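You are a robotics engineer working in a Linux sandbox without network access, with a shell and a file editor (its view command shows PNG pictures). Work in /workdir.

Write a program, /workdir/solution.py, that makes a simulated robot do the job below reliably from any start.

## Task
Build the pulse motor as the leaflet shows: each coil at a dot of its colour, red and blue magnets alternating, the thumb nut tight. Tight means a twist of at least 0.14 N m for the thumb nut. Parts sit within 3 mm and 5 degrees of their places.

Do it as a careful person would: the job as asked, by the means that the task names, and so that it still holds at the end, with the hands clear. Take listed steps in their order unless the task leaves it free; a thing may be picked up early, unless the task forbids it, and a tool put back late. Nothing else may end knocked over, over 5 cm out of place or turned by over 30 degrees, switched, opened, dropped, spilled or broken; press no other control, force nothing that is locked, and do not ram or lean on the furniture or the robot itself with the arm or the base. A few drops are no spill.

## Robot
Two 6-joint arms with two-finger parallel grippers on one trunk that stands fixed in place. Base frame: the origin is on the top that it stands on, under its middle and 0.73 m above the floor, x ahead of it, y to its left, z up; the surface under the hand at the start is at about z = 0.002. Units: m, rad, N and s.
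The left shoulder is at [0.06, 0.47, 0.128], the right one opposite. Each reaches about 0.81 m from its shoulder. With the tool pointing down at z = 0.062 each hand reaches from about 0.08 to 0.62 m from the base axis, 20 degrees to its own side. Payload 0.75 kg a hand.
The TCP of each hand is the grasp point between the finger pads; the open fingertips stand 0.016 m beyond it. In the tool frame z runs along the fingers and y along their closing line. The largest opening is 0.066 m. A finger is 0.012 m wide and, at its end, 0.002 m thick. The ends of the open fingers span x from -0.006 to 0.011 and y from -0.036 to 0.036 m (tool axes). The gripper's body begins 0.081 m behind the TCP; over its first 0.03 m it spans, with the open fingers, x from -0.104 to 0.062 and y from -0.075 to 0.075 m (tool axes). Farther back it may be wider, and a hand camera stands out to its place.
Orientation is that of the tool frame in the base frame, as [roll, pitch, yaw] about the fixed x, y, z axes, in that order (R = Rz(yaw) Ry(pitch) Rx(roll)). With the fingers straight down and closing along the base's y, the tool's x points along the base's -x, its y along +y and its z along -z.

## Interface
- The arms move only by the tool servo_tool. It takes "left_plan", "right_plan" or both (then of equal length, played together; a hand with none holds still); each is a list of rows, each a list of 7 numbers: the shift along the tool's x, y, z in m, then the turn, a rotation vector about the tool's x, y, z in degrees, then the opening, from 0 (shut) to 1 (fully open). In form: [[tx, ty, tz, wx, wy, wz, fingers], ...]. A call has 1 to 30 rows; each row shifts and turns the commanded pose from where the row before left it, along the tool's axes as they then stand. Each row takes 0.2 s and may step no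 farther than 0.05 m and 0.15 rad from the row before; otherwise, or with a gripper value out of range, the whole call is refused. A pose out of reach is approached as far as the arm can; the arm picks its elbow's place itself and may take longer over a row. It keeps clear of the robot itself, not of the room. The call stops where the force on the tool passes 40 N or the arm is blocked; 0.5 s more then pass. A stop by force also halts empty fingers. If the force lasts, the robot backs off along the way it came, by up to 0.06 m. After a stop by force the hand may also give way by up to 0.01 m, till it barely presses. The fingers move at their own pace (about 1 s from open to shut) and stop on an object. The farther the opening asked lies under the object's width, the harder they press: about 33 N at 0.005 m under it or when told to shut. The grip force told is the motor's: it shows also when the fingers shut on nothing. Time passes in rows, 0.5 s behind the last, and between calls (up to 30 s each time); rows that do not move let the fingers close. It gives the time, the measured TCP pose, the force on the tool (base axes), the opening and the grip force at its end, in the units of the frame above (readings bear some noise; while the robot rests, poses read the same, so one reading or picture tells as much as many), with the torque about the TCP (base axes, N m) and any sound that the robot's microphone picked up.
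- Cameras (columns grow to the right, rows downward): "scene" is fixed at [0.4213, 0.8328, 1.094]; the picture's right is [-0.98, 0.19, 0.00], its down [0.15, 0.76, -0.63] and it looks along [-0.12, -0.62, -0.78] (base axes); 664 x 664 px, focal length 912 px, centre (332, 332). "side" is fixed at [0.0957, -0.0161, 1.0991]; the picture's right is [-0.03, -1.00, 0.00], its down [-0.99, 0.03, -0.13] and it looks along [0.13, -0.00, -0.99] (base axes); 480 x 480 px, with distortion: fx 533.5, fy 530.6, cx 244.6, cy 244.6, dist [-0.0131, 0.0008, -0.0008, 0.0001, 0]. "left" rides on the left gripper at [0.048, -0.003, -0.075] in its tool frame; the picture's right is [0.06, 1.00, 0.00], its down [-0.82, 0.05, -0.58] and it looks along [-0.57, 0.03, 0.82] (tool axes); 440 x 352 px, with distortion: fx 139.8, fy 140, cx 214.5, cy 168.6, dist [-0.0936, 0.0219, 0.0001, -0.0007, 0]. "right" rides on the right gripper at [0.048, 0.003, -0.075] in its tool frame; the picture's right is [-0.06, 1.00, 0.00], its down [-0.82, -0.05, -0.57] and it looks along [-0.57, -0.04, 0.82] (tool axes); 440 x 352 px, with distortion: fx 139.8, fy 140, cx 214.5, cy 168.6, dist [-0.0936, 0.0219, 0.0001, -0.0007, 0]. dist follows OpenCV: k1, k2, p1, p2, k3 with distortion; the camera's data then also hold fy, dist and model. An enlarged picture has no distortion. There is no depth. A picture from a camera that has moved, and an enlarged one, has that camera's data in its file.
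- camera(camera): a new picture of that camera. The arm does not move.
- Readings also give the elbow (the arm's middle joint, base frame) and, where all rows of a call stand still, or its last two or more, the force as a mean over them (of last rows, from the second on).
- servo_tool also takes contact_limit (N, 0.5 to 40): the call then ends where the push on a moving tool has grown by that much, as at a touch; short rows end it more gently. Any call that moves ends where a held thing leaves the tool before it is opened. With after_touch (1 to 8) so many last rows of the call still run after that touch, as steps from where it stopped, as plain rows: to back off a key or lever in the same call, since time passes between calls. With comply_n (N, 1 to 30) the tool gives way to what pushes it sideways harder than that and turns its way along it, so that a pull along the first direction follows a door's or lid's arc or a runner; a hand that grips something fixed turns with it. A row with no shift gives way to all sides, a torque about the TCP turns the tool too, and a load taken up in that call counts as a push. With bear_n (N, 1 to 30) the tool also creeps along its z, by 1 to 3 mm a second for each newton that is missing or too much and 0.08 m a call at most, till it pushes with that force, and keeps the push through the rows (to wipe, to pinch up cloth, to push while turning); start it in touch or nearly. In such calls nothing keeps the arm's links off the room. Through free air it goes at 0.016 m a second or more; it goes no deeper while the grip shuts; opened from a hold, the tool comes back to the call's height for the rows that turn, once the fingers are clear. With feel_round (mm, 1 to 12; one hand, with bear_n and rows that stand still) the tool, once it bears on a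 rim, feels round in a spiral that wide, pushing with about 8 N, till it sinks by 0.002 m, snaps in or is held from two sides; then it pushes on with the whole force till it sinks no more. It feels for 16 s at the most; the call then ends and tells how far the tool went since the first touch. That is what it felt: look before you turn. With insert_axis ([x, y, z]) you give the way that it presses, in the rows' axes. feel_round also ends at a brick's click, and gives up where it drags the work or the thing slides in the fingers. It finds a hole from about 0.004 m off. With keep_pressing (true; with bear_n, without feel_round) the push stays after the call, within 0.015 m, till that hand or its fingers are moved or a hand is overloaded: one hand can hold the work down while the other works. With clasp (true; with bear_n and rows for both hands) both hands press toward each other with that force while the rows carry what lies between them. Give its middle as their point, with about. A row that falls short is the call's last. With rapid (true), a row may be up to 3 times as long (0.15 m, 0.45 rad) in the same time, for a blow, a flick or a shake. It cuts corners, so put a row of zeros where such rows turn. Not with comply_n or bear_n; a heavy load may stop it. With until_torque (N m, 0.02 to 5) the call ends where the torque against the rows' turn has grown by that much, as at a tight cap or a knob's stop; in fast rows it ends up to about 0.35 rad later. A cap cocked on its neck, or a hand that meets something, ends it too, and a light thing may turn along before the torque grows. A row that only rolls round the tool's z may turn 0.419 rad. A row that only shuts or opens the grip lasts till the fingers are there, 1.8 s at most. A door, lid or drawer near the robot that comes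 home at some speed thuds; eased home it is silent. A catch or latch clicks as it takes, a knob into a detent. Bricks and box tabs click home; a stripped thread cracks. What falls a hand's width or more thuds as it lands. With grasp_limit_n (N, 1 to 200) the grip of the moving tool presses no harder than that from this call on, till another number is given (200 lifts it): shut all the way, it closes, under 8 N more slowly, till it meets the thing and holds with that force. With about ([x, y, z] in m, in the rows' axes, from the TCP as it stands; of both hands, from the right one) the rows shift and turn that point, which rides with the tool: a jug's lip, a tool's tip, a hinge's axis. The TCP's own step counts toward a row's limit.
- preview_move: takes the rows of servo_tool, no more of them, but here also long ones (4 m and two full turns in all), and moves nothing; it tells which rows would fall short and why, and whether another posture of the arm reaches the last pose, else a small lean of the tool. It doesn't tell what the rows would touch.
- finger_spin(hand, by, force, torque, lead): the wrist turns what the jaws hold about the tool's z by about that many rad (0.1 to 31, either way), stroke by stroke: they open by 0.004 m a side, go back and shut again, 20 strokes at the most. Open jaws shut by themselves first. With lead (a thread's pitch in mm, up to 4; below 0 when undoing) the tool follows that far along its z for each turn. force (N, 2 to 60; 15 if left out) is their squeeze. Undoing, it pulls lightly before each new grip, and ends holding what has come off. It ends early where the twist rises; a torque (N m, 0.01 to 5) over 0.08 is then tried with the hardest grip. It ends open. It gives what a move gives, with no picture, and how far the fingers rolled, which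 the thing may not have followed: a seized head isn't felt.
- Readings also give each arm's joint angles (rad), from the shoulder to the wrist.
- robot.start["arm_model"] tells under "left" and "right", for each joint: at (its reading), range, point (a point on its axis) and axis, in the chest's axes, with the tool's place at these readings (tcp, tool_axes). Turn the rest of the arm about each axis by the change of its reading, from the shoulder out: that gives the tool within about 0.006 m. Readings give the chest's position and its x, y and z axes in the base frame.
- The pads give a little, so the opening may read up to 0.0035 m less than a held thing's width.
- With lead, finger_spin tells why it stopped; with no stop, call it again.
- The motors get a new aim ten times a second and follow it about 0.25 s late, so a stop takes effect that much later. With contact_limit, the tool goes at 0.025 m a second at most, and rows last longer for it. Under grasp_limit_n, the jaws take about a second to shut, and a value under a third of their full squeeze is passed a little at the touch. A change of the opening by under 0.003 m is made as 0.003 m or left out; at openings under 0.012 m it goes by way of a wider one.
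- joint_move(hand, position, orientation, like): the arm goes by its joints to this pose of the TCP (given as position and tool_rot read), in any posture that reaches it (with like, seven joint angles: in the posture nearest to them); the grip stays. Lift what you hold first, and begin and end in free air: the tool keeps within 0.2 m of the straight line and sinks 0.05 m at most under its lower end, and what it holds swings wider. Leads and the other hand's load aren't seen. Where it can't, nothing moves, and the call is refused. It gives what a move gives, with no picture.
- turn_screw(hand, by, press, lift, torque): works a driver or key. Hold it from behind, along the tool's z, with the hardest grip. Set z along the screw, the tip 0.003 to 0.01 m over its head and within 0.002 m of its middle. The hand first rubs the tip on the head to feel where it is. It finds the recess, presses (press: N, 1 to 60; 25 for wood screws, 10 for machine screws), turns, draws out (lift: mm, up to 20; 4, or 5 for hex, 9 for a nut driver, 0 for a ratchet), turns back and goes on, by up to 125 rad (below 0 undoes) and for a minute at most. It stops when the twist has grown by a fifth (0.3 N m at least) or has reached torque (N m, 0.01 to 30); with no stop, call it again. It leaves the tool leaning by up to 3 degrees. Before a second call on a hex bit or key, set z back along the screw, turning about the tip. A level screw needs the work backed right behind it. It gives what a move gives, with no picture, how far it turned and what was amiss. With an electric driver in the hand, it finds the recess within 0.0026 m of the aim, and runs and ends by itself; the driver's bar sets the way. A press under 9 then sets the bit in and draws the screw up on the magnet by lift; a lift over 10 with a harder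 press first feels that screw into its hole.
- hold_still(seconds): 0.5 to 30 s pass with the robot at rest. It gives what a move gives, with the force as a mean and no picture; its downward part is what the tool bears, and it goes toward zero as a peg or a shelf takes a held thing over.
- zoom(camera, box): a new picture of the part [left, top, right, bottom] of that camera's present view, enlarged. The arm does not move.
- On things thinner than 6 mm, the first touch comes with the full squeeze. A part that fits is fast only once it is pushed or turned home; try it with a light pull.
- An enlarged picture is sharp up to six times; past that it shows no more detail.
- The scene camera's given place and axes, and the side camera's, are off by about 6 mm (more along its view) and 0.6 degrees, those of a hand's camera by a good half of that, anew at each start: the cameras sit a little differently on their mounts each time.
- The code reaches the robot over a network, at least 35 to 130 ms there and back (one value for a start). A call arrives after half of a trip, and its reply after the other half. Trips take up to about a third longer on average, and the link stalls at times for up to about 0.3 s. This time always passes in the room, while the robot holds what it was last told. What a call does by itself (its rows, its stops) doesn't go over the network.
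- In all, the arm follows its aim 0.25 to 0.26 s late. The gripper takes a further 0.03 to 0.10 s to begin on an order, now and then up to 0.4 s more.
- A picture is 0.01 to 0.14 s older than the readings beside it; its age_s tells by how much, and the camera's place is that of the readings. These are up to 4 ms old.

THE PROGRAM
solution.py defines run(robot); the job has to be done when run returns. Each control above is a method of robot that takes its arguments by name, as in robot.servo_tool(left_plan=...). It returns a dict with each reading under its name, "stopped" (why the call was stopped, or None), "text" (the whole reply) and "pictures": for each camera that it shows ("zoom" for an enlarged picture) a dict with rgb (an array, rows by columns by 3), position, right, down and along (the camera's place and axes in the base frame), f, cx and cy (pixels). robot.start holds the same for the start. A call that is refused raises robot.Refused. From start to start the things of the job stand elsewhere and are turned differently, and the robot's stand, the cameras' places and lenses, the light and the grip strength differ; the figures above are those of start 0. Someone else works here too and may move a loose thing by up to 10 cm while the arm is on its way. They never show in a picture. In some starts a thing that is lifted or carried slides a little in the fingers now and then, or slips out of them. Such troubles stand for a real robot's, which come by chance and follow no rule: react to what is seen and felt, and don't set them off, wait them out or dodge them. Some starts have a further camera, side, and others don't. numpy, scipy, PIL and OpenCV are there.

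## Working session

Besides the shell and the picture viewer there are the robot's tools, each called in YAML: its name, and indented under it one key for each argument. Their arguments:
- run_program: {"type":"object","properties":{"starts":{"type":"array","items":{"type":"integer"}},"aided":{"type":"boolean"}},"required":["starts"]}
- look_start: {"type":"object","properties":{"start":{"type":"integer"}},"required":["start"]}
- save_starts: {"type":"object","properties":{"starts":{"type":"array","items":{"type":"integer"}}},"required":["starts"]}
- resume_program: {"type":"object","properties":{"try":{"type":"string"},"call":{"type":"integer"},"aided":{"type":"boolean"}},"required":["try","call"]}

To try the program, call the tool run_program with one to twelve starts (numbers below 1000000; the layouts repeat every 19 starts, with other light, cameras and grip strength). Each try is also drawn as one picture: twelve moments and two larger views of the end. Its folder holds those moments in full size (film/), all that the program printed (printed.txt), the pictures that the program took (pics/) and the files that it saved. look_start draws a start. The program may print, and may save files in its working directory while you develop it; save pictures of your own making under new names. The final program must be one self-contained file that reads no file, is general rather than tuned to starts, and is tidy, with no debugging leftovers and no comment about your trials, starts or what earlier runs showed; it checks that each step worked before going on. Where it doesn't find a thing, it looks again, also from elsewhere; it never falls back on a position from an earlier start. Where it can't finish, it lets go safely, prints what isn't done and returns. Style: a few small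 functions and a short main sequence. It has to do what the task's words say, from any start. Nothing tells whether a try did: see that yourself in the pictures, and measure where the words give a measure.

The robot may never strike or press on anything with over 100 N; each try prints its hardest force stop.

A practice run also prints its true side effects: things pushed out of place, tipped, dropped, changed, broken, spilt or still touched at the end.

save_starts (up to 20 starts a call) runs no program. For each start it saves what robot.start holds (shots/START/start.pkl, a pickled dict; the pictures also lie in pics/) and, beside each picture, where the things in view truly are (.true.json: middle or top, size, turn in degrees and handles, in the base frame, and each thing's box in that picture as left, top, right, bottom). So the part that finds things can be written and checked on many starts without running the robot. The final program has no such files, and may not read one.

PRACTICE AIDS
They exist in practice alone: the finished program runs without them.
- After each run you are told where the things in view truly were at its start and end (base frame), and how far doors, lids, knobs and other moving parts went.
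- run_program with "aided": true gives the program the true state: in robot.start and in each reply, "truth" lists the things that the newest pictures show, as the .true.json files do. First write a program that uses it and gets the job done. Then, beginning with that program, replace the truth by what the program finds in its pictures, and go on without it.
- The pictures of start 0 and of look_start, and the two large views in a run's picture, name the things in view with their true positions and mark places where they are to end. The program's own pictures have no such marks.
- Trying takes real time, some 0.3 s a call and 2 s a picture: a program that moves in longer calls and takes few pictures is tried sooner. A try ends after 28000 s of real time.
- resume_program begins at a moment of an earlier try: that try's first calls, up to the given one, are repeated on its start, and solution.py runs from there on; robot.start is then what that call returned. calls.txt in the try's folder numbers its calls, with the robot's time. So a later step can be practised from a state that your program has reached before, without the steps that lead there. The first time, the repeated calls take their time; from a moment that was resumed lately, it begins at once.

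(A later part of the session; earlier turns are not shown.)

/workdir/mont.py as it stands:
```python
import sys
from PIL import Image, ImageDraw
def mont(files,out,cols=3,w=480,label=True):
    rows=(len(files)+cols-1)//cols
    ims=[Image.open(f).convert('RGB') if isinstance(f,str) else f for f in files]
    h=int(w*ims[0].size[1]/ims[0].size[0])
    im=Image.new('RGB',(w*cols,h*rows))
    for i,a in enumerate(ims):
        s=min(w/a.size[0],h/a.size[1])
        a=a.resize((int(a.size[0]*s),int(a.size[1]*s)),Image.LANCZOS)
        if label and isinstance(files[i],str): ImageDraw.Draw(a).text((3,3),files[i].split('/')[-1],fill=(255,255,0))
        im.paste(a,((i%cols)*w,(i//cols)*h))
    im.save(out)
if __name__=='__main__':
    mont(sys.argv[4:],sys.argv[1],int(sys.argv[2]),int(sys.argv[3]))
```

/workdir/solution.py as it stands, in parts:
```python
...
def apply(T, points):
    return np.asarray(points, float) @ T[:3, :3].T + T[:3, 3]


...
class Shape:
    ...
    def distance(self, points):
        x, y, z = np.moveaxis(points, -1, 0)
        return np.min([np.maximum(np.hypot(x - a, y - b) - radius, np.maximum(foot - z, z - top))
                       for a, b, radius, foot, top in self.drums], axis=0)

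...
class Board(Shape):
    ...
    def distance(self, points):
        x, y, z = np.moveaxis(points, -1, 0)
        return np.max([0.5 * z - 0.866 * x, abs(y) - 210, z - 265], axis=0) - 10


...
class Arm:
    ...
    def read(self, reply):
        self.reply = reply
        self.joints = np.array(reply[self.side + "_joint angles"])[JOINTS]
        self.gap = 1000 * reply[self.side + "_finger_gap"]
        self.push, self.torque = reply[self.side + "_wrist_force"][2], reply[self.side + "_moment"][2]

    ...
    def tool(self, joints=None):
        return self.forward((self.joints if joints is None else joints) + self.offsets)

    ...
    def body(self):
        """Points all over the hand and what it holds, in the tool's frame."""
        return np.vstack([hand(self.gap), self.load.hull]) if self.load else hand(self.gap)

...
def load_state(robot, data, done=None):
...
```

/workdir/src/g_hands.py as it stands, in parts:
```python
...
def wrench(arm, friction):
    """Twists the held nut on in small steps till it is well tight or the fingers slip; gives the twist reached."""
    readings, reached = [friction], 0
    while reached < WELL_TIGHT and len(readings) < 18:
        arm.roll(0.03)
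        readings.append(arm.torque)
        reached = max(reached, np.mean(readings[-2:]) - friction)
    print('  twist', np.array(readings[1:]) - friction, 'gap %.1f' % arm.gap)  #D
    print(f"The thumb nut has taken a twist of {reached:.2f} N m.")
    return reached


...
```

run_program:
  starts: [51,53,2006,57,58,59,60,61,62,63,64,65]

```text
start 51: the program ran to its end; ended at 874 s after 517 calls; force stops 0; side effects: none; picture: runs/029_start51/film.png
truly, at the start (base frame, m): stator base middle [0.316, -0.034, 0.047], turned -86.0 degrees; yellow stator coil middle [0.215, 0.109, 0.013], turned -103.0 degrees; green stator coil middle [0.335, 0.212, 0.013], turned -48.0 degrees; white stator coil middle [0.481, -0.001, 0.013], turned -95.0 degrees; yellow stator coil middle [0.464, 0.109, 0.013], turned 69.0 degrees; green stator coil middle [0.243, 0.257, 0.013], turned 72.0 degrees; white stator coil middle [0.293, 0.146, 0.013], turned 121.0 degrees; brass spacer middle [0.229, 0.164, 0.015], turned -106.0 degrees; magnet rotor middle [0.406, -0.237, 0.016], turned 47.0 degrees; red magnet plug middle [0.199, -0.161, 0.013], turned -67.0 degrees; blue magnet plug middle [0.157, 0.092, 0.012], turned -25.0 degrees; red magnet plug middle [0.448, -0.055, 0.014], turned -124.0 degrees; blue magnet plug middle [0.153, -0.012, 0.012], turned 39.0 degrees; thrust collar middle [0.059, 0.1, 0.005], turned 44.0 degrees; thumb nut middle [0.483, 0.31, 0.011], turned 164.0 degrees; leaflet middle [0.619, 0.01, 0.133], turned -90.0 degrees
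truly, at the end (base frame, m): stator base middle [0.316, -0.032, 0.047], turned -87.0 degrees; yellow stator coil middle [0.326, -0.08, 0.029], turned -120.0 degrees; green stator coil middle [0.28, -0.01, 0.029], turned -6.0 degrees; white stator coil middle [0.283, -0.058, 0.029], turned -102.0 degrees; yellow stator coil middle [0.321, 0.016, 0.029], turned 111.0 degrees; green stator coil middle [0.366, -0.054, 0.029], turned -84.0 degrees; white stator coil middle [0.363, -0.006, 0.029], turned -178.0 degrees; brass spacer middle [0.323, -0.032, 0.031], turned -102.0 degrees; magnet rotor middle [0.323, -0.032, 0.058], turned 75.0 degrees; red magnet plug middle [0.335, 0.014, 0.059], turned -134.0 degrees; blue magnet plug middle [0.369, -0.044, 0.059], turned -60.0 degrees; red magnet plug middle [0.311, -0.078, 0.059], turned -110.0 degrees; blue magnet plug middle [0.277, -0.02, 0.059], turned 24.0 degrees; thrust collar middle [0.323, -0.032, 0.077], turned 9.0 degrees; thumb nut middle [0.323, -0.032, 0.091], turned -103.0 degrees; bleed resistor middle [0.363, 0.448, 0.013], turned -95.0 degrees
The motor is built.
calls 517 pics 156 sim t 873.7 real 1673 in calls 1199

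start 53: the program ran to its end; ended at 859 s after 537 calls; force stops 0; side effects: none; picture: runs/029_start53/film.png
truly, at the start (base frame, m): stator base middle [0.288, 0.004, 0.047], turned -87.0 degrees; yellow stator coil middle [0.112, 0.064, 0.011], turned -78.0 degrees; green stator coil middle [0.351, 0.169, 0.013], turned -19.0 degrees; white stator coil middle [0.421, -0.004, 0.013], turned -43.0 degrees; yellow stator coil middle [0.424, 0.112, 0.013], turned -88.0 degrees; green stator coil middle [0.27, 0.203, 0.013], turned -162.0 degrees; white stator coil middle [0.253, 0.142, 0.013], turned 157.0 degrees; brass spacer middle [0.139, -0.108, 0.013], turned -41.0 degrees; magnet rotor middle [0.314, -0.244, 0.016], turned 0.0 degrees; red magnet plug middle [0.205, -0.335, 0.014], turned -59.0 degrees; blue magnet plug middle [0.23, -0.123, 0.014], turned 25.0 degrees; red magnet plug middle [0.099, -0.248, 0.012], turned 55.0 degrees; blue magnet plug middle [0.32, -0.376, 0.014], turned -104.0 degrees; thrust collar middle [0.336, 0.234, 0.007], turned 98.0 degrees; thumb nut middle [0.362, 0.29, 0.011], turned 11.0 degrees; bleed resistor middle [0.313, 0.448, 0.013], turned -95.0 degrees
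truly, at the end (base frame, m): stator base middle [0.288, 0.003, 0.047], turned -87.0 degrees; yellow stator coil middle [0.298, -0.044, 0.029], turned -35.0 degrees; green stator coil middle [0.338, -0.019, 0.029], turned 25.0 degrees; white stator coil middle [0.256, -0.023, 0.029], turned 0.0 degrees; yellow stator coil middle [0.293, 0.051, 0.029], turned 124.0 degrees; green stator coil middle [0.253, 0.025, 0.029], turned -110.0 degrees; white stator coil middle [0.336, 0.029, 0.029], turned 179.0 degrees; brass spacer middle [0.295, 0.003, 0.031], turned -106.0 degrees; magnet rotor middle [0.295, 0.003, 0.058], turned -26.0 degrees; red magnet plug middle [0.274, -0.04, 0.059], turned -45.0 degrees; blue magnet plug middle [0.338, -0.018, 0.059], turned 20.0 degrees; red magnet plug middle [0.316, 0.046, 0.059], turned 158.0 degrees; blue magnet plug middle [0.252, 0.025, 0.059], turned 1.0 degrees; thrust collar middle [0.295, 0.003, 0.077], turned 124.0 degrees; thumb nut middle [0.296, 0.003, 0.091], turned 82.0 degrees; fuse cartridge middle [0.37, 0.448, 0.018], turned -90.0 degrees
Mishap: the spacer slid in the fingers.
The motor is built.
calls 537 pics 160 sim t 858.8 real 1642 in calls 1174

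start 2006: the program ran to its end; ended at 889 s after 526 calls; force stops 0; side effects: none; picture: runs/029_start2006/film.png
truly, at the start (base frame, m): stator base middle [0.322, -0.126, 0.047], turned -3.0 degrees; yellow stator coil middle [0.182, 0.056, 0.013], turned -64.0 degrees; green stator coil middle [0.252, 0.183, 0.013], turned 61.0 degrees; white stator coil middle [0.388, 0.035, 0.013], turned -88.0 degrees; yellow stator coil middle [0.432, 0.114, 0.013], turned 92.0 degrees; green stator coil middle [0.116, 0.025, 0.011], turned 97.0 degrees; white stator coil middle [0.249, 0.101, 0.013], turned 19.0 degrees; brass spacer middle [0.399, 0.181, 0.015], turned 4.0 degrees; magnet rotor middle [0.279, -0.408, 0.016], turned 148.0 degrees; red magnet plug middle [0.115, -0.243, 0.012], turned -49.0 degrees; blue magnet plug middle [0.223, -0.241, 0.014], turned 89.0 degrees; red magnet plug middle [0.125, -0.068, 0.012], turned 109.0 degrees; blue magnet plug middle [0.075, -0.176, 0.012], turned -66.0 degrees; thrust collar middle [0.202, 0.284, 0.007], turned 123.0 degrees; thumb nut middle [0.346, 0.206, 0.011], turned 75.0 degrees; leaflet middle [0.579, -0.059, 0.133], turned -90.0 degrees
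truly, at the end (base frame, m): stator base middle [0.321, -0.125, 0.047], turned -3.0 degrees; yellow stator coil middle [0.37, -0.12, 0.029], turned -108.0 degrees; green stator coil middle [0.296, -0.157, 0.029], turned 48.0 degrees; white stator coil middle [0.343, -0.16, 0.029], turned -81.0 degrees; yellow stator coil middle [0.274, -0.114, 0.029], turned 28.0 degrees; green stator coil middle [0.348, -0.077, 0.029], turned 135.0 degrees; white stator coil middle [0.3, -0.074, 0.029], turned -74.0 degrees; brass spacer middle [0.321, -0.118, 0.031], turned 11.0 degrees; magnet rotor middle [0.322, -0.118, 0.058], turned -175.0 degrees; red magnet plug middle [0.325, -0.165, 0.059], turned -104.0 degrees; blue magnet plug middle [0.274, -0.121, 0.059], turned 99.0 degrees; red magnet plug middle [0.317, -0.069, 0.059], turned 87.0 degrees; blue magnet plug middle [0.37, -0.114, 0.059], turned -91.0 degrees; thrust collar middle [0.321, -0.117, 0.077], turned -101.0 degrees; thumb nut middle [0.322, -0.118, 0.091], turned -164.0 degrees; fuse cartridge middle [0.37, 0.398, 0.018], turned -90.0 degrees
Mishap: the yellow coil does not slide on.
The motor is built.
calls 526 pics 165 sim t 889.3 real 1735 in calls 1232

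start 57: the program ran to its end; ended at 931 s after 536 calls; force stops 0; side effects: none; picture: runs/029_start57/film.png
truly, at the start (base frame, m): stator base middle [0.347, -0.007, 0.047], turned -91.0 degrees; yellow stator coil middle [0.215, 0.14, 0.013], turned -104.0 degrees; green stator coil middle [0.42, 0.232, 0.013], turned -43.0 degrees; white stator coil middle [0.411, 0.169, 0.013], turned 103.0 degrees; yellow stator coil middle [0.482, 0.143, 0.013], turned -179.0 degrees; green stator coil middle [0.149, 0.142, 0.011], turned 130.0 degrees; white stator coil middle [0.299, 0.173, 0.013], turned 121.0 degrees; brass spacer middle [0.19, 0.086, 0.013], turned -140.0 degrees; magnet rotor middle [0.392, -0.325, 0.016], turned -177.0 degrees; red magnet plug middle [0.163, -0.167, 0.012], turned -126.0 degrees; blue magnet plug middle [0.437, -0.118, 0.014], turned -173.0 degrees; red magnet plug middle [0.224, -0.082, 0.014], turned -14.0 degrees; blue magnet plug middle [0.165, -0.306, 0.012], turned -143.0 degrees; thrust collar middle [0.194, 0.322, 0.005], turned 96.0 degrees; thumb nut middle [0.386, 0.296, 0.011], turned -42.0 degrees; leaflet middle [0.62, 0.007, 0.133], turned -90.0 degrees
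truly, at the end (base frame, m): stator base middle [0.344, -0.001, 0.047], turned -97.0 degrees; yellow stator coil middle [0.345, -0.05, 0.029], turned 49.0 degrees; green stator coil middle [0.313, 0.027, 0.029], turned 167.0 degrees; white stator coil middle [0.395, 0.017, 0.029], turned -4.0 degrees; yellow stator coil middle [0.357, 0.045, 0.029], turned -106.0 degrees; green stator coil middle [0.39, -0.03, 0.029], turned -157.0 degrees; white stator coil middle [0.307, -0.02, 0.029], turned 114.0 degrees; brass spacer middle [0.351, -0.002, 0.031], turned 102.0 degrees; magnet rotor middle [0.351, -0.002, 0.058], turned 124.0 degrees; red magnet plug middle [0.325, 0.038, 0.059], turned 156.0 degrees; blue magnet plug middle [0.392, 0.025, 0.059], turned -169.0 degrees; red magnet plug middle [0.378, -0.041, 0.059], turned -32.0 degrees; blue magnet plug middle [0.311, -0.028, 0.059], turned -152.0 degrees; thrust collar middle [0.351, -0.002, 0.077], turned -141.0 degrees; thumb nut middle [0.351, -0.002, 0.091], turned 61.0 degrees; bleed resistor middle [0.363, 0.448, 0.013], turned -95.0 degrees
The motor is built.
calls 536 pics 156 sim t 931.4 real 1763 in calls 1280

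start 58: the program ran to its end; ended at 897 s after 538 calls; force stops 0; side effects: none; picture: runs/029_start58/film.png
truly, at the start (base frame, m): stator base middle [0.372, -0.061, 0.047], turned 178.0 degrees; yellow stator coil middle [0.214, 0.046, 0.013], turned 81.0 degrees; green stator coil middle [0.309, 0.25, 0.013], turned -124.0 degrees; white stator coil middle [0.411, 0.099, 0.013], turned -142.0 degrees; yellow stator coil middle [0.386, 0.224, 0.013], turned 117.0 degrees; green stator coil middle [0.245, 0.206, 0.013], turned 95.0 degrees; white stator coil middle [0.293, 0.114, 0.013], turned -103.0 degrees; brass spacer middle [0.132, 0.222, 0.013], turned -69.0 degrees; magnet rotor middle [0.251, -0.296, 0.016], turned 22.0 degrees; red magnet plug middle [0.116, -0.007, 0.012], turned 79.0 degrees; blue magnet plug middle [0.029, -0.141, 0.012], turned -56.0 degrees; red magnet plug middle [0.242, -0.126, 0.014], turned -134.0 degrees; blue magnet plug middle [0.152, -0.088, 0.013], turned 26.0 degrees; thrust collar middle [0.17, 0.292, 0.007], turned 74.0 degrees; thumb nut middle [0.407, 0.316, 0.011], turned 148.0 degrees; leaflet middle [0.569, 0.01, 0.133], turned -90.0 degrees
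truly, at the end (base frame, m): stator base middle [0.371, -0.059, 0.047], turned 175.0 degrees; yellow stator coil middle [0.323, -0.062, 0.029], turned 36.0 degrees; green stator coil middle [0.397, -0.027, 0.029], turned -128.0 degrees; white stator coil middle [0.35, -0.023, 0.029], turned -136.0 degrees; yellow stator coil middle [0.418, -0.07, 0.029], turned 23.0 degrees; green stator coil middle [0.343, -0.105, 0.029], turned 112.0 degrees; white stator coil middle [0.391, -0.109, 0.029], turned -44.0 degrees; brass spacer middle [0.37, -0.067, 0.031], turned 7.0 degrees; magnet rotor middle [0.37, -0.066, 0.058], turned 25.0 degrees; red magnet plug middle [0.326, -0.086, 0.059], turned 75.0 degrees; blue magnet plug middle [0.39, -0.109, 0.059], turned -101.0 degrees; red magnet plug middle [0.413, -0.045, 0.059], turned -148.0 degrees; blue magnet plug middle [0.349, -0.022, 0.059], turned 1.0 degrees; thrust collar middle [0.37, -0.066, 0.077], turned -29.0 degrees; thumb nut middle [0.37, -0.066, 0.091], turned -114.0 degrees; fuse cartridge middle [0.37, 0.448, 0.018], turned -90.0 degrees
Mishap: the white coil is not where it was.
The motor is built.
calls 538 pics 158 sim t 896.8 real 1683 in calls 1249

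start 59: the program ran to its end; ended at 840 s after 536 calls; force stops 0; side effects: none; picture: runs/029_start59/film.png
truly, at the start (base frame, m): stator base middle [0.336, -0.076, 0.047], turned -84.0 degrees; yellow stator coil middle [0.137, -0.038, 0.011], turned -48.0 degrees; green stator coil middle [0.35, 0.162, 0.013], turned -172.0 degrees; white stator coil middle [0.476, 0.093, 0.013], turned -53.0 degrees; yellow stator coil middle [0.489, 0.173, 0.013], turned -180.0 degrees; green stator coil middle [0.205, 0.127, 0.013], turned -24.0 degrees; white stator coil middle [0.361, 0.082, 0.013], turned -50.0 degrees; brass spacer middle [0.27, 0.07, 0.015], turned 75.0 degrees; magnet rotor middle [0.342, -0.287, 0.016], turned -79.0 degrees; red magnet plug middle [0.465, -0.048, 0.014], turned -165.0 degrees; blue magnet plug middle [0.15, -0.282, 0.012], turned 170.0 degrees; red magnet plug middle [0.187, 0.025, 0.012], turned -135.0 degrees; blue magnet plug middle [0.157, -0.106, 0.012], turned 90.0 degrees; thrust collar middle [0.226, 0.195, 0.007], turned -61.0 degrees; thumb nut middle [0.383, 0.221, 0.011], turned 33.0 degrees; leaflet middle [0.63, -0.049, 0.133], turned -89.0 degrees
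truly, at the end (base frame, m): stator base middle [0.335, -0.074, 0.047], turned -85.0 degrees; yellow stator coil middle [0.347, -0.121, 0.029], turned -73.0 degrees; green stator coil middle [0.299, -0.054, 0.029], turned -157.0 degrees; white stator coil middle [0.303, -0.102, 0.029], turned -78.0 degrees; yellow stator coil middle [0.338, -0.026, 0.029], turned 106.0 degrees; green stator coil middle [0.386, -0.093, 0.029], turned 31.0 degrees; white stator coil middle [0.381, -0.046, 0.029], turned 76.0 degrees; brass spacer middle [0.343, -0.074, 0.031], turned 71.0 degrees; magnet rotor middle [0.342, -0.074, 0.058], turned -68.0 degrees; red magnet plug middle [0.298, -0.092, 0.059], turned -161.0 degrees; blue magnet plug middle [0.361, -0.119, 0.059], turned -177.0 degrees; red magnet plug middle [0.387, -0.056, 0.059], turned -161.0 degrees; blue magnet plug middle [0.324, -0.03, 0.059], turned 73.0 degrees; thrust collar middle [0.342, -0.074, 0.077], turned -87.0 degrees; thumb nut middle [0.342, -0.074, 0.091], turned 165.0 degrees; bleed resistor middle [0.363, 0.398, 0.013], turned -95.0 degrees
Mishap: the collar does not slide on.
The motor is built.
calls 536 pics 161 sim t 839.6 real 1608 in calls 1143

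start 60: the program ran to its end; ended at 857 s after 529 calls; force stops 0; side effects: none; picture: runs/029_start60/film.png
truly, at the start (base frame, m): stator base middle [0.326, 0.006, 0.047], turned -90.0 degrees; yellow stator coil middle [0.116, 0.044, 0.011], turned 58.0 degrees; green stator coil middle [0.255, 0.217, 0.013], turned -24.0 degrees; white stator coil middle [0.438, 0.154, 0.013], turned -6.0 degrees; yellow stator coil middle [0.387, 0.235, 0.013], turned -11.0 degrees; green stator coil middle [0.083, 0.234, 0.011], turned 102.0 degrees; white stator coil middle [0.195, 0.11, 0.012], turned 125.0 degrees; brass spacer middle [0.53, 0.275, 0.013], turned 167.0 degrees; magnet rotor middle [0.415, -0.234, 0.016], turned 24.0 degrees; red magnet plug middle [0.186, -0.255, 0.012], turned 20.0 degrees; blue magnet plug middle [0.29, -0.232, 0.014], turned 34.0 degrees; red magnet plug middle [0.473, -0.056, 0.014], turned 3.0 degrees; blue magnet plug middle [0.285, -0.102, 0.014], turned 25.0 degrees; thrust collar middle [0.349, 0.15, 0.007], turned -135.0 degrees; thumb nut middle [0.432, 0.308, 0.011], turned 172.0 degrees; terminal nut middle [0.335, 0.38, 0.011], turned -90.0 degrees
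truly, at the end (base frame, m): stator base middle [0.326, 0.006, 0.047], turned -90.0 degrees; yellow stator coil middle [0.333, -0.042, 0.029], turned -53.0 degrees; green stator coil middle [0.375, -0.018, 0.029], turned 14.0 degrees; white stator coil middle [0.375, 0.03, 0.029], turned 34.0 degrees; yellow stator coil middle [0.334, 0.054, 0.029], turned -141.0 degrees; green stator coil middle [0.292, 0.031, 0.029], turned 11.0 degrees; white stator coil middle [0.292, -0.018, 0.029], turned 174.0 degrees; brass spacer middle [0.333, 0.006, 0.031], turned 131.0 degrees; magnet rotor middle [0.334, 0.006, 0.058], turned -89.0 degrees; red magnet plug middle [0.334, -0.042, 0.059], turned 12.0 degrees; blue magnet plug middle [0.285, 0.005, 0.059], turned 65.0 degrees; red magnet plug middle [0.332, 0.054, 0.059], turned 33.0 degrees; blue magnet plug middle [0.381, 0.007, 0.059], turned 35.0 degrees; thrust collar middle [0.334, 0.006, 0.077], turned -56.0 degrees; thumb nut middle [0.334, 0.006, 0.091], turned -168.0 degrees; bleed resistor middle [0.363, 0.448, 0.013], turned -95.0 degrees
Mishap: the spacer slid in the fingers.
The motor is built.
calls 529 pics 157 sim t 856.8 real 1680 in calls 1264

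start 61: the program ran to its end; ended at 910 s after 573 calls; force stops 0; side effects: pm nut is still touched; picture: runs/029_start61/film.png
truly, at the start (base frame, m): stator base middle [0.341, -0.055, 0.047], turned -99.0 degrees; yellow stator coil middle [0.148, 0.088, 0.012], turned -73.0 degrees; green stator coil middle [0.275, 0.212, 0.013], turned -48.0 degrees; white stator coil middle [0.43, 0.095, 0.013], turned 1.0 degrees; yellow stator coil middle [0.417, 0.18, 0.013], turned 33.0 degrees; green stator coil middle [0.137, 0.163, 0.011], turned -90.0 degrees; white stator coil middle [0.374, 0.108, 0.013], turned 159.0 degrees; brass spacer middle [0.252, 0.282, 0.014], turned 70.0 degrees; magnet rotor middle [0.307, -0.279, 0.016], turned -111.0 degrees; red magnet plug middle [0.063, -0.139, 0.012], turned -11.0 degrees; blue magnet plug middle [0.423, -0.247, 0.014], turned -160.0 degrees; red magnet plug middle [0.163, 0.017, 0.014], turned -110.0 degrees; blue magnet plug middle [0.175, -0.153, 0.014], turned 161.0 degrees; thrust collar middle [0.085, 0.265, 0.005], turned -154.0 degrees; thumb nut middle [0.419, 0.264, 0.011], turned 91.0 degrees; leaflet middle [0.582, -0.054, 0.133], turned -89.0 degrees
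truly, at the end (base frame, m): stator base middle [0.341, -0.055, 0.047], turned -99.0 degrees; yellow stator coil middle [0.341, -0.103, 0.029], turned -112.0 degrees; green stator coil middle [0.311, -0.025, 0.029], turned 2.0 degrees; white stator coil middle [0.393, -0.039, 0.029], turned -50.0 degrees; yellow stator coil middle [0.356, -0.008, 0.029], turned 43.0 degrees; green stator coil middle [0.386, -0.087, 0.029], turned -40.0 degrees; white stator coil middle [0.303, -0.073, 0.029], turned 118.0 degrees; brass spacer middle [0.348, -0.057, 0.031], turned -22.0 degrees; magnet rotor middle [0.349, -0.057, 0.058], turned -95.0 degrees; red magnet plug middle [0.352, -0.008, 0.059], turned -60.0 degrees; blue magnet plug middle [0.396, -0.06, 0.059], turned -146.0 degrees; red magnet plug middle [0.344, -0.104, 0.059], turned 158.0 degrees; blue magnet plug middle [0.3, -0.053, 0.059], turned 161.0 degrees; thrust collar middle [0.348, -0.057, 0.077], turned 61.0 degrees; thumb nut middle [0.312, -0.059, 0.147], turned 114.0 degrees; fuse cartridge middle [0.37, 0.398, 0.018], turned -90.0 degrees
Mishap: the blue magnet is not where it was.
Mishap: the thumb nut is not in the hand.
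Mishap: the thumb nut cannot get there in this hold.
Mishap: the left arm stopped: out of reach.
Mishap: the thumb nut cannot get there in this hold.
Mishap: the thumb nut cannot get there in this hold.
Mishap: the thumb nut cannot get there in this hold.
Mishap: the thumb nut cannot get there in this hold.
Mishap: the thumb nut cannot get there in this hold.
Mishap: the thumb nut cannot get there in this hold.
Mishap: the thumb nut cannot get there in this hold.
Mishap: the thumb nut cannot get there in this hold.
Mishap: the thumb nut cannot get there in this hold.
Mishap: the thumb nut cannot get there in this hold.
Mishap: the thumb nut cannot get there in this hold.
Mishap: the thumb nut cannot get there in this hold.
Mishap: the thumb nut cannot get there in this hold.
Not done: thumb nut.
calls 573 pics 191 sim t 909.9 real 1735 in calls 1214

start 62: the program ran to its end; ended at 905 s after 545 calls; force stops 0; side effects: none; picture: runs/029_start62/film.png
truly, at the start (base frame, m): stator base middle [0.347, 0.01, 0.047], turned -90.0 degrees; yellow stator coil middle [0.201, 0.196, 0.013], turned 76.0 degrees; green stator coil middle [0.339, 0.199, 0.013], turned -44.0 degrees; white stator coil middle [0.415, 0.148, 0.013], turned 8.0 degrees; yellow stator coil middle [0.4, 0.26, 0.013], turned 84.0 degrees; green stator coil middle [0.189, 0.123, 0.011], turned -98.0 degrees; white stator coil middle [0.276, 0.141, 0.013], turned -123.0 degrees; brass spacer middle [0.119, 0.264, 0.013], turned 154.0 degrees; magnet rotor middle [0.365, -0.237, 0.016], turned -78.0 degrees; red magnet plug middle [0.217, 0.027, 0.014], turned -101.0 degrees; blue magnet plug middle [0.223, -0.069, 0.014], turned 18.0 degrees; red magnet plug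 middle [0.253, -0.248, 0.014], turned -159.0 degrees; blue magnet plug middle [0.328, -0.37, 0.014], turned 134.0 degrees; thrust collar middle [0.359, 0.138, 0.007], turned -120.0 degrees; thumb nut middle [0.465, 0.259, 0.011], turned 61.0 degrees; terminal nut middle [0.335, 0.38, 0.011], turned -90.0 degrees
truly, at the end (base frame, m): stator base middle [0.346, 0.006, 0.047], turned -87.0 degrees; yellow stator coil middle [0.355, -0.042, 0.029], turned 78.0 degrees; green stator coil middle [0.31, 0.028, 0.029], turned -172.0 degrees; white stator coil middle [0.393, 0.032, 0.029], turned 60.0 degrees; yellow stator coil middle [0.351, 0.055, 0.029], turned -55.0 degrees; green stator coil middle [0.396, -0.016, 0.029], turned -176.0 degrees; white stator coil middle [0.313, -0.02, 0.029], turned -80.0 degrees; brass spacer middle [0.353, 0.006, 0.031], turned 175.0 degrees; magnet rotor middle [0.353, 0.006, 0.058], turned -108.0 degrees; red magnet plug middle [0.398, -0.008, 0.059], turned -129.0 degrees; blue magnet plug middle [0.368, 0.052, 0.059], turned 63.0 degrees; red magnet plug middle [0.307, 0.021, 0.059], turned 170.0 degrees; blue magnet plug middle [0.338, -0.04, 0.059], turned 67.0 degrees; thrust collar middle [0.353, 0.006, 0.077], turned -176.0 degrees; thumb nut middle [0.353, 0.007, 0.091], turned -122.0 degrees; bleed resistor middle [0.363, 0.448, 0.013], turned -95.0 degrees
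Mishap: the blue magnet is not where it was.
The motor is built.
calls 545 pics 159 sim t 904.9 real 1730 in calls 1266

start 63: the program ran to its end; ended at 284 s after 162 calls; force stops 7, the hardest at 52 N; side effects: none; picture: runs/029_start63/film.png
truly, at the start (base frame, m): stator base middle [0.281, -0.053, 0.047], turned -92.0 degrees; yellow stator coil middle [0.11, -0.032, 0.011], turned 53.0 degrees; green stator coil middle [0.223, 0.097, 0.013], turned -5.0 degrees; white stator coil middle [0.41, 0.073, 0.013], turned -10.0 degrees; yellow stator coil middle [0.435, 0.157, 0.013], turned -85.0 degrees; green stator coil middle [0.299, 0.192, 0.013], turned -117.0 degrees; white stator coil middle [0.296, 0.102, 0.013], turned -146.0 degrees; brass spacer middle [0.503, 0.296, 0.013], turned -130.0 degrees; magnet rotor middle [0.094, -0.167, 0.015], turned -92.0 degrees; red magnet plug middle [0.436, 0.005, 0.014], turned 67.0 degrees; blue magnet plug middle [0.252, -0.298, 0.014], turned 132.0 degrees; red magnet plug middle [0.142, 0.088, 0.012], turned 126.0 degrees; blue magnet plug middle [0.429, -0.1, 0.014], turned -96.0 degrees; thrust collar middle [0.4, 0.219, 0.007], turned -150.0 degrees; thumb nut middle [0.453, 0.283, 0.011], turned -10.0 degrees; terminal nut middle [0.35, 0.33, 0.011], turned -90.0 degrees
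truly, at the end (base frame, m): stator base middle [0.281, -0.053, 0.047], turned -92.0 degrees; yellow stator coil middle [0.11, -0.032, 0.011], turned 53.0 degrees; green stator coil middle [0.223, 0.097, 0.013], turned -5.0 degrees; white stator coil middle [0.41, 0.073, 0.013], turned -10.0 degrees; yellow stator coil middle [0.435, 0.157, 0.013], turned -85.0 degrees; green stator coil middle [0.299, 0.192, 0.013], turned -117.0 degrees; white stator coil middle [0.296, 0.102, 0.013], turned -146.0 degrees; brass spacer middle [0.597, 0.305, 0.013], turned -124.0 degrees; magnet rotor middle [0.094, -0.167, 0.015], turned -92.0 degrees; red magnet plug middle [0.436, 0.005, 0.014], turned 67.0 degrees; blue magnet plug middle [0.252, -0.298, 0.014], turned 132.0 degrees; red magnet plug middle [0.142, 0.088, 0.012], turned 126.0 degrees; blue magnet plug middle [0.429, -0.1, 0.014], turned -96.0 degrees; thrust collar middle [0.4, 0.219, 0.007], turned -150.0 degrees; thumb nut middle [0.453, 0.283, 0.011], turned -10.0 degrees; fuse cartridge middle [0.37, 0.398, 0.018], turned -90.0 degrees
Mishap: the spacer is not where it was.
Mishap: the left arm stopped: stopped in row 12 (left hand): the force on the tool passed its limit at 50 N (the readings are from after the stop); the commanded pose is now the measured one.
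Mishap: the left arm stopped: stopped in row 9 (left hand): the force on the tool passed its limit at 46 N (the readings are from after the stop); the commanded pose is now the measured one.
Mishap: the left arm stopped: stopped in row 9 (left hand): the force on the tool passed its limit at 50 N (the readings are from after the stop); the commanded pose is now the measured one.
Mishap: the left arm stopped: stopped in row 9 (left hand): the force on the tool passed its limit at 52 N (the readings are from after the stop); the commanded pose is now the measured one.
Mishap: the left arm stopped: stopped in row 9 (left hand): the force on the tool passed its limit at 50 N (the readings are from after the stop); the commanded pose is now the measured one.
Mishap: the left arm stopped: stopped in row 9 (left hand): the force on the tool passed its limit at 51 N (the readings are from after the stop); the commanded pose is now the measured one.
Mishap: the left arm stopped: stopped in row 9 (left hand): the force on the tool passed its limit at 50 N (the readings are from after the stop); the commanded pose is now the measured one.
Not done: spacer, yellow coil, green coil, white coil, yellow coil, green coil, white coil, rotor, red magnet, red magnet, blue magnet, blue magnet, collar, thumb nut.
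calls 162 pics 67 sim t 284.2 real 652 in calls 323

start 64: the program ran to its end; ended at 765 s after 499 calls; force stops 0; side effects: none; picture: runs/029_start64/film.png
truly, at the start (base frame, m): stator base middle [0.316, -0.018, 0.047], turned -100.0 degrees; yellow stator coil middle [0.197, 0.114, 0.012], turned -107.0 degrees; green stator coil middle [0.34, 0.256, 0.013], turned -73.0 degrees; white stator coil middle [0.398, 0.183, 0.013], turned -73.0 degrees; yellow stator coil middle [0.474, 0.196, 0.013], turned 98.0 degrees; green stator coil middle [0.199, 0.192, 0.012], turned -122.0 degrees; white stator coil middle [0.275, 0.138, 0.013], turned -128.0 degrees; brass spacer middle [0.259, 0.287, 0.015], turned -80.0 degrees; magnet rotor middle [0.348, -0.309, 0.016], turned 102.0 degrees; red magnet plug middle [0.465, 0.0, 0.014], turned 172.0 degrees; blue magnet plug middle [0.284, -0.146, 0.014], turned 88.0 degrees; red magnet plug middle [0.131, -0.331, 0.012], turned 43.0 degrees; blue magnet plug middle [0.481, -0.189, 0.014], turned -82.0 degrees; thrust collar middle [0.452, 0.053, 0.007], turned -114.0 degrees; thumb nut middle [0.397, 0.253, 0.011], turned 96.0 degrees; terminal nut middle [0.335, 0.38, 0.011], turned -90.0 degrees
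truly, at the end (base frame, m): stator base middle [0.316, -0.018, 0.047], turned -100.0 degrees; yellow stator coil middle [0.314, -0.067, 0.029], turned -107.0 degrees; green stator coil middle [0.36, -0.05, 0.029], turned -32.0 degrees; white stator coil middle [0.368, -0.003, 0.029], turned -33.0 degrees; yellow stator coil middle [0.331, 0.028, 0.029], turned 169.0 degrees; green stator coil middle [0.286, 0.012, 0.029], turned 119.0 degrees; white stator coil middle [0.278, -0.036, 0.029], turned -78.0 degrees; brass spacer middle [0.322, -0.019, 0.031], turned -78.0 degrees; magnet rotor middle [0.322, -0.019, 0.058], turned 80.0 degrees; red magnet plug middle [0.369, -0.027, 0.059], turned 174.0 degrees; blue magnet plug middle [0.331, 0.028, 0.059], turned 87.0 degrees; red magnet plug middle [0.275, -0.011, 0.059], turned -27.0 degrees; blue magnet plug middle [0.314, -0.067, 0.059], turned -61.0 degrees; thrust collar middle [0.323, -0.019, 0.077], turned -124.0 degrees; thumb nut middle [0.323, -0.019, 0.091], turned 78.0 degrees; bleed resistor middle [0.363, 0.448, 0.013], turned -95.0 degrees
The motor is built.
calls 499 pics 149 sim t 764.6 real 1485 in calls 1086

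start 65: the program ran to its end; ended at 860 s after 533 calls; force stops 0; side effects: none; picture: runs/029_start65/film.png
truly, at the start (base frame, m): stator base middle [0.347, 0.01, 0.047], turned -90.0 degrees; yellow stator coil middle [0.175, -0.033, 0.011], turned 106.0 degrees; green stator coil middle [0.341, 0.22, 0.013], turned -53.0 degrees; white stator coil middle [0.477, 0.054, 0.013], turned 137.0 degrees; yellow stator coil middle [0.427, 0.128, 0.013], turned 64.0 degrees; green stator coil middle [0.212, 0.201, 0.013], turned 146.0 degrees; white stator coil middle [0.213, 0.062, 0.013], turned -164.0 degrees; brass spacer middle [0.429, 0.184, 0.015], turned -131.0 degrees; magnet rotor middle [0.388, -0.213, 0.016], turned -89.0 degrees; red magnet plug middle [0.132, -0.318, 0.012], turned -150.0 degrees; blue magnet plug middle [0.467, -0.088, 0.014], turned 128.0 degrees; red magnet plug middle [0.171, -0.172, 0.012], turned 98.0 degrees; blue magnet plug middle [0.261, -0.121, 0.014], turned 143.0 degrees; thrust collar middle [0.362, 0.164, 0.007], turned 43.0 degrees; thumb nut middle [0.384, 0.298, 0.011], turned -107.0 degrees; leaflet middle [0.625, -0.01, 0.133], turned -91.0 degrees
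truly, at the end (base frame, m): stator base middle [0.347, 0.008, 0.047], turned -89.0 degrees; yellow stator coil middle [0.355, -0.039, 0.029], turned -44.0 degrees; green stator coil middle [0.396, -0.014, 0.029], turned -89.0 degrees; white stator coil middle [0.314, -0.016, 0.029], turned 166.0 degrees; yellow stator coil middle [0.355, 0.056, 0.029], turned -65.0 degrees; green stator coil middle [0.313, 0.032, 0.029], turned 37.0 degrees; white stator coil middle [0.397, 0.033, 0.029], turned -83.0 degrees; brass spacer middle [0.354, 0.009, 0.031], turned -131.0 degrees; magnet rotor middle [0.355, 0.009, 0.058], turned -119.0 degrees; red magnet plug middle [0.331, -0.033, 0.059], turned 50.0 degrees; blue magnet plug middle [0.313, 0.032, 0.059], turned 141.0 degrees; red magnet plug middle [0.378, 0.051, 0.059], turned -3.0 degrees; blue magnet plug middle [0.396, -0.014, 0.059], turned 135.0 degrees; thrust collar middle [0.355, 0.009, 0.077], turned 123.0 degrees; thumb nut middle [0.355, 0.009, 0.091], turned -69.0 degrees; voltmeter middle [0.303, 0.448, 0.014], turned -86.0 degrees
Mishap: the left arm stopped: stopped in row 5 (left hand): the held thing left the tool; the commanded pose is now the measured one.
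The motor is built.
calls 533 pics 164 sim t 860.0 real 1650 in calls 1169
```

```bash
cd /workdir; for d in runs/029_*; do echo $d $(grep -A1 "  twist" $d/log.txt | tr '\n' ' ' | sed 's/The thumb nut has taken a//g') $(grep "  nut" $d/log.txt | tail -1 | sed 's/.*gap//'); done; sed -n '/STATE s13/,$p' runs/029_start61/log.txt | grep -v "sink" | head -64 | cut -c1-130; echo; sed -n '/^FOUND/,$p' runs/029_start63/log.txt | head -42 | cut -c1-150
```

```text
runs/029_start2006 twist [0.2 0.24 0.15 0.34] gap 23.9 twist of 0.24 N m. 23.9 23.7 in tool [ 0.75 -0.24 9.26] call 514
runs/029_start51 twist [0.13 0.23 0.18 0.17 0.22 0.17 0.29] gap 23.9 twist of 0.23 N m. 23.9 22.0 in tool [0.26 0.38 8.05] call 502
runs/029_start53 twist [0.21 0.23 0.2 0.23 0.43] gap 24.6 twist of 0.33 N m. 24.6 26.2 in tool [-0.71 0.32 10.39] call 525
runs/029_start57 twist [0.22 0.26] gap 24.4 twist of 0.24 N m. 24.4 33.0 in tool [-1.1 -0.7 9.57] call 526
runs/029_start58 twist [0.23 0.22 0.24 0.26] gap 23.3 twist of 0.25 N m. 23.5 19.8 in tool [0.91 0.52 4.81] call 526
runs/029_start59 twist [0.24 0.24] gap 26.1 twist of 0.24 N m. 26.1 25.0 in tool [-1.28 -0.65 11.96] call 526
runs/029_start60 twist [0.24 0.25] gap 24.3 twist of 0.25 N m. 24.3 22.2 in tool [-0.87 -0.85 8.71] call 520
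runs/029_start61
runs/029_start62 twist [0.21 0.22 0.23 0.23] gap 24.4 twist of 0.23 N m. 24.4 33.3 in tool [ 1.27 -0.26 10.87] call 534
runs/029_start63
runs/029_start64 twist [0.29 0.22] gap 26.0 twist of 0.26 N m. 26.0 33.1 in tool [-0.01 -0.05 11.14] call 489
runs/029_start65 twist [0.25 0.24] gap 24.1 twist of 0.24 N m. 24.5 21.8 in tool [ 0.64 -0.54 9.83] call 524
STATE s13 430 710.7
thumb nut cost 2.0 left lean 0 [  0.   0.   1. 210.   0.   1.] call 430
   [pic 158 thumb nut q 0.92 c 0.90]
  seen [ 0.11 -1.95 -0.75  0.35 -0.    0.  ] [419.89 262.29   1.89]
  at [-0.41 -0.12  1.22]
Mishap: the thumb nut is not in the hand.
   at call 437
STATE t438 438 724.2
   [pic 159 rotor q 0.79 c 0.95]
  host [ 0.53  0.18 -0.04  0.04 -0.17  0.02] [346.04 -56.99  43.72]
   [pic 161 thumb nut q 0.68 c 1.00]
   [pic 162 thumb nut q 0.47 c 0.67]
   [pic 163 thumb nut q 0.49 c 0.57]
   [pic 165 thumb nut q 0.39 c 0.50]
   [pic 166 thumb nut q 0.73 c 1.00]
   [pic 167 thumb nut q 0.54 c 0.71]
  found thumb nut [417.06 265.07  20.68] q 0.73 tilt 85 low 6.5 room 99.3 True True
   [pic 168 thumb nut q 0.62 c 0.85]
   [pic 168 thumb nut q 0.88 c 0.99]
  ends foot 0.62 top 0.88 colour 32.0 of 32.0
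  ends [416.86 263.36  16.17] [ 0.03 -1.    0.02]
  found thumb nut [417.57 266.03  17.84] q 0.68 tilt 90 low 4.3 room -0.6 True False
thumb nut cost 5.4 left lean 52 [  0.   0.   1. 180.   0.   1.] call 455
   [pic 169 thumb nut q 0.76 c 0.93]
  seen [ 3.2   0.86 -0.03  0.2  -1.71  0.07] [417.48 272.11  12.84]
  at [-0.13  0.11 -0.95]
   [pic 170 thumb nut q 0.84 c 0.54]
  load [ 1.51 -0.31 -1.45  0.02  2.27 -0.03] 26.0
Mishap: the thumb nut cannot get there in this hold.
   at call 464
STATE t465 465 760.9
   [pic 171 rotor q 0.82 c 1.00]
  host [-0.25  0.62  0.04 -0.03 -0.07 -0.01] [345.41 -57.21  43.76]
   [pic 172 rotor q 0.86 c 0.99]
  again [ 0.08  0.67  0.34 -0.12 -0.25 -0.1 ] [-0.76 -0.05  0.34]
   [pic 173 thumb nut q 0.81 c 0.86]
  load [-1.36  0.01  2.36 -0.16 -0.78  0.22] 26.0
Mishap: the left arm stopped: out of reach.
   at call 488
STATE t489 489 801.9
   [pic 174 rotor q 0.75 c 0.89]
  host [ 0.36 -1.12  0.57 -0.35  0.04 -0.01] [346.54 -56.91  44.33]
   [pic 176 thumb nut q 0.71 c 1.00]
   [pic 177 thumb nut q 0.44 c 0.50]
   [pic 178 thumb nut q 0.32 c 0.25]
   [pic 179 thumb nut q 0.49 c 0.33]
   [pic 181 thumb nut q 0.79 c 1.00]
   [pic 182 thumb nut q 0.69 c 0.00]
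   [pic 183 thumb nut q 0.45 c 0.23]
   [pic 184 thumb nut q 0.52 c 0.29]
  found thumb nut [323.59 -21.69  49.95] q 0.79 tilt 180 low 41.1 room 8.8 True True
   [pic 185 thumb nut q 0.79 c 1.00]
   [pic 185 thumb nut q 0.66 c 1.00]
  ends foot 0.79 top 0.66 colour 0.0 of 32.0
  ends [323.53 -21.7   49.66] [-0.01 -0.01 -1.  ]
  found thumb nut [324.84 -21.71  47.8 ] q 0.71 tilt 174 low 37.6 room -5.1 True False
thumb nut cost 21.5 right lean 140 [  0.5    0.87   0.   205.62  -7.58  14.5 ] call 511
   [pic 186 thumb nut q 0.83 c 1.00]
  seen [ 0.12 -0.01  0.16  0.57 -0.27 -0.17] [323.72 -21.68  58.26]
  at [ 0.81 -0.21  0.09]
   [pic 187 thumb nut q 0.93 c 0.67]
  load [-0.78 -0.08  0.71  0.31  4.69  0.07] 26.0
Mishap: the thumb nut cannot get there in this hold.
   at call 520

FOUND leaflet [479.53 607.38   4.75] [ 0. -1. -0.]
FOUND leaflet [487.92 -30.9    3.87] [ 0. -0.  0.]
FOUND base [290.26 -54.99   2.61] [ -0.   0. -92.]
STATE s0 103 198.9
spacer cost 1.7 left lean 11 None call 103
   [pic 60 spacer q 0.02 c 1.00]
Mishap: the spacer is not where it was.
   at call 105
STATE t106 106 203.8
   [pic 61 base q 0.92 c 1.00]
  host [-0.11 -0.16 -0.44  0.02 -0.05 -0.05] [290.1  -54.87   2.17]
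   [pic 64 spacer q 0.99 c 1.00]
   [pic 65 spacer q 0.64 c 1.00]
  found spacer [601.32 301.08  14.34] q 0.99 tilt 0 low 1.6 room 85.9 True True
   [pic 66 spacer q 0.99 c 1.00]
   [pic 66 spacer q 0.99 c 1.00]
  ends foot 0.99 top 0.99 colour 32.0 of 32.0
  ends [601.23 301.08  11.6 ] [0. 0. 1.]
  found spacer [603.66 305.05  12.81] q 0.64 tilt 17 low -2.0 room -4.3 True False
spacer cost 1.7 left lean 11 None call 119
   <120 servo_tool stops so far: 1, the hardest at 50 N | stopped in row 12 (left hand): the force on the tool passed its limit at 50 N (the readings 
Mishap: the left arm stopped: stopped in row 12 (left hand): the force on the tool passed its limit at 50 N (the readings are from after the stop); th
   at call 120
STATE t121 121 234.9
   <122 servo_tool stops so far: 1, the hardest at 50 N>
   <123 servo_tool stops so far: 1, the hardest at 50 N>
   <124 joint_move stops so far: 1, the hardest at 50 N>
   <125 servo_tool stops so far: 1, the hardest at 50 N>
spacer cost 1.7 left lean 11 None call 125
   <126 servo_tool stops so far: 2, the hardest at 50 N | stopped in row 9 (left hand): the force on the tool passed its limit at 46 N (the readings a
Mishap: the left arm stopped: stopped in row 9 (left hand): the force on the tool passed its limit at 46 N (the readings are from after the stop); the
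   at call 126
STATE t127 127 241.8
   <128 servo_tool stops so far: 2, the hardest at 50 N>
   <129 servo_tool stops so far: 2, the hardest at 50 N>
   <130 joint_move stops so far: 2, the hardest at 50 N>
   <131 servo_tool stops so far: 2, the hardest at 50 N>
spacer cost 1.7 left lean 11 None call 131
   <132 servo_tool stops so far: 3, the hardest at 50 N | stopped in row 9 (left hand): the force on the tool passed its limit at 50 N (the readings a
Mishap: the left arm stopped: stopped in row 9 (left hand): the force on the tool passed its limit at 50 N (the readings are from after the stop); the
   at call 132
STATE t133 133 248.7
```

View /workdir/runs/029_start63/film.png

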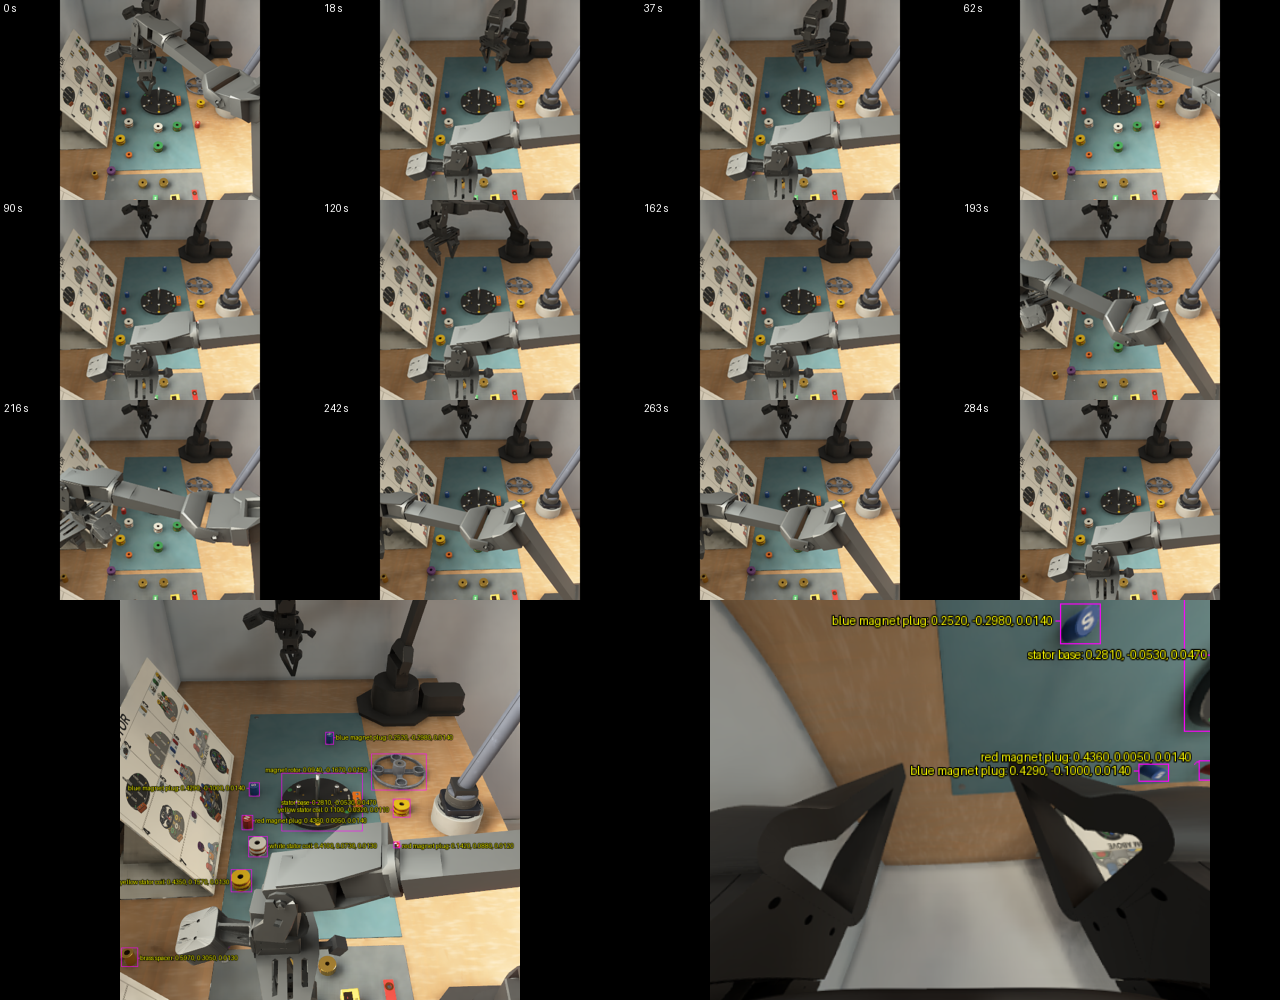

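```bash
cd /workdir && ls runs/029_start63/pics | grep -v json | tail -12 | tr '\n' ' '; cat > t_h.py <<'EOF'
from solution import *
import builtins; P = builtins.print
for f in ('t121', 't127', 't133'):
    b = load_state(None, open(f'runs/029_start63/{f}.pkl','rb').read())
    arm = b.arms[0]; T = arm.tool()
    P(T[:3, 3], 'x', T[:3, 0], 'y', T[:3,1], 'z', T[:3, 2], 'q', arm.joints, 'F', arm.reply['left_wrist_force'], arm.reply['left_moment'], 'elbow', arm.reply['left_elbow'])
    pts = apply(T, arm.body())
    for t in b.fixed: d = t.distance(pts); P('   ', t.shape.name, d.min().round(1), pts[d.argmin()], arm.body()[d.argmin()])
P(arm.reply['text'][-600:])
EOF
python3 t_h.py; python3 - <<'EOF'
import glob
from PIL import Image
from mont import mont
fs = sorted(glob.glob('runs/029_start63/pics/*scene.png'))
ims = [Image.open(fs[1])] + [Image.open(f) for f in sorted(glob.glob('runs/029_start63/pics/*zoom.png'))[16:18]]
mont(ims, 'v/a.png', 3, 600)
EOF
```

```text
137_zoom.png 139_zoom.png 140_zoom.png 141_zoom.png 144_zoom.png 146_scene.png 152_scene.png 158_scene.png 164_scene.png 170_scene.png 176_scene.png 182_scene.png [619.72 300.18 128.85] x [-0.81 -0.49 -0.33] y [-0.49  0.87 -0.08] z [ 0.32  0.1  -0.94] q [ 0.37  0.65  0.96 -0.24  1.28  0.94] F [-3.9, 1.1, -0.1] [0.2, -0.04, -0.09] elbow [0.275, 0.387, 0.3299]
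    robot 371.7 [500.91 288.87 341.88] [  31.82   31.82 -240.  ]
    leaflet 12.0 [585.05 374.42 210.69] [-35.  75. -81.]
    leaflet 17.7 [592.44 207.23 227.78] [  35.  -75. -111.]
[619.32 300.06 128.44] x [-0.81 -0.49 -0.32] y [-0.49  0.87 -0.07] z [ 0.32  0.1  -0.94] q [ 0.37  0.66  0.95 -0.24  1.29  0.94] F [-4.3, 1.6, -0.2] [0.17, -0.02, -0.06] elbow [0.2748, 0.387, 0.329]
    robot 372.6 [501.88 288.67 342.22] [  31.82   31.82 -240.  ]
    leaflet 12.2 [585.39 374.24 210.64] [-35.  75. -81.]
    leaflet 17.4 [592.44 207.   227.38] [  35.  -75. -111.]
[619.65 299.88 127.94] x [-0.81 -0.49 -0.32] y [-0.49  0.87 -0.08] z [ 0.32  0.1  -0.94] q [ 0.37  0.66  0.95 -0.24  1.29  0.94] F [-3.6, 0.9, -0.4] [0.18, -0.02, -0.04] elbow [0.275, 0.387, 0.3289]
    robot 372.6 [501.8  288.65 341.51] [  31.82   31.82 -240.  ]
    leaflet 12.3 [585.48 374.13 209.98] [-35.  75. -81.]
    leaflet 17.4 [592.67 206.92 226.95] [  35.  -75. -111.]
-3.113]
right_wrist_force: [-0.4, -0.2, -0.1]
right_moment: [-0.01, 0.03, -0.01]
right_finger_gap: 0.066
right_grasp_force: 0.0
right_joint angles: [0.138, -0.209, 0.0, 2.051, 0.009, 1.292, 0.106]
right_elbow: [0.0559, -0.4709, 0.4339]
left joints allow a turn about the tool's z of: [4.014, -2.094]
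chest position: [-0.0, -0.0001, 0.1282]
chest axes: [[1.0, 0.0, 0.0], [0.0, 1.0, 0.0], [0.0, 0.0, 1.0]]
stops so far: 3, the hardest at 50 N
stopped in row 9 (left hand): the force on the tool passed its limit at 50 N (the readings are from after the stop); the commanded pose is now the measured one
```

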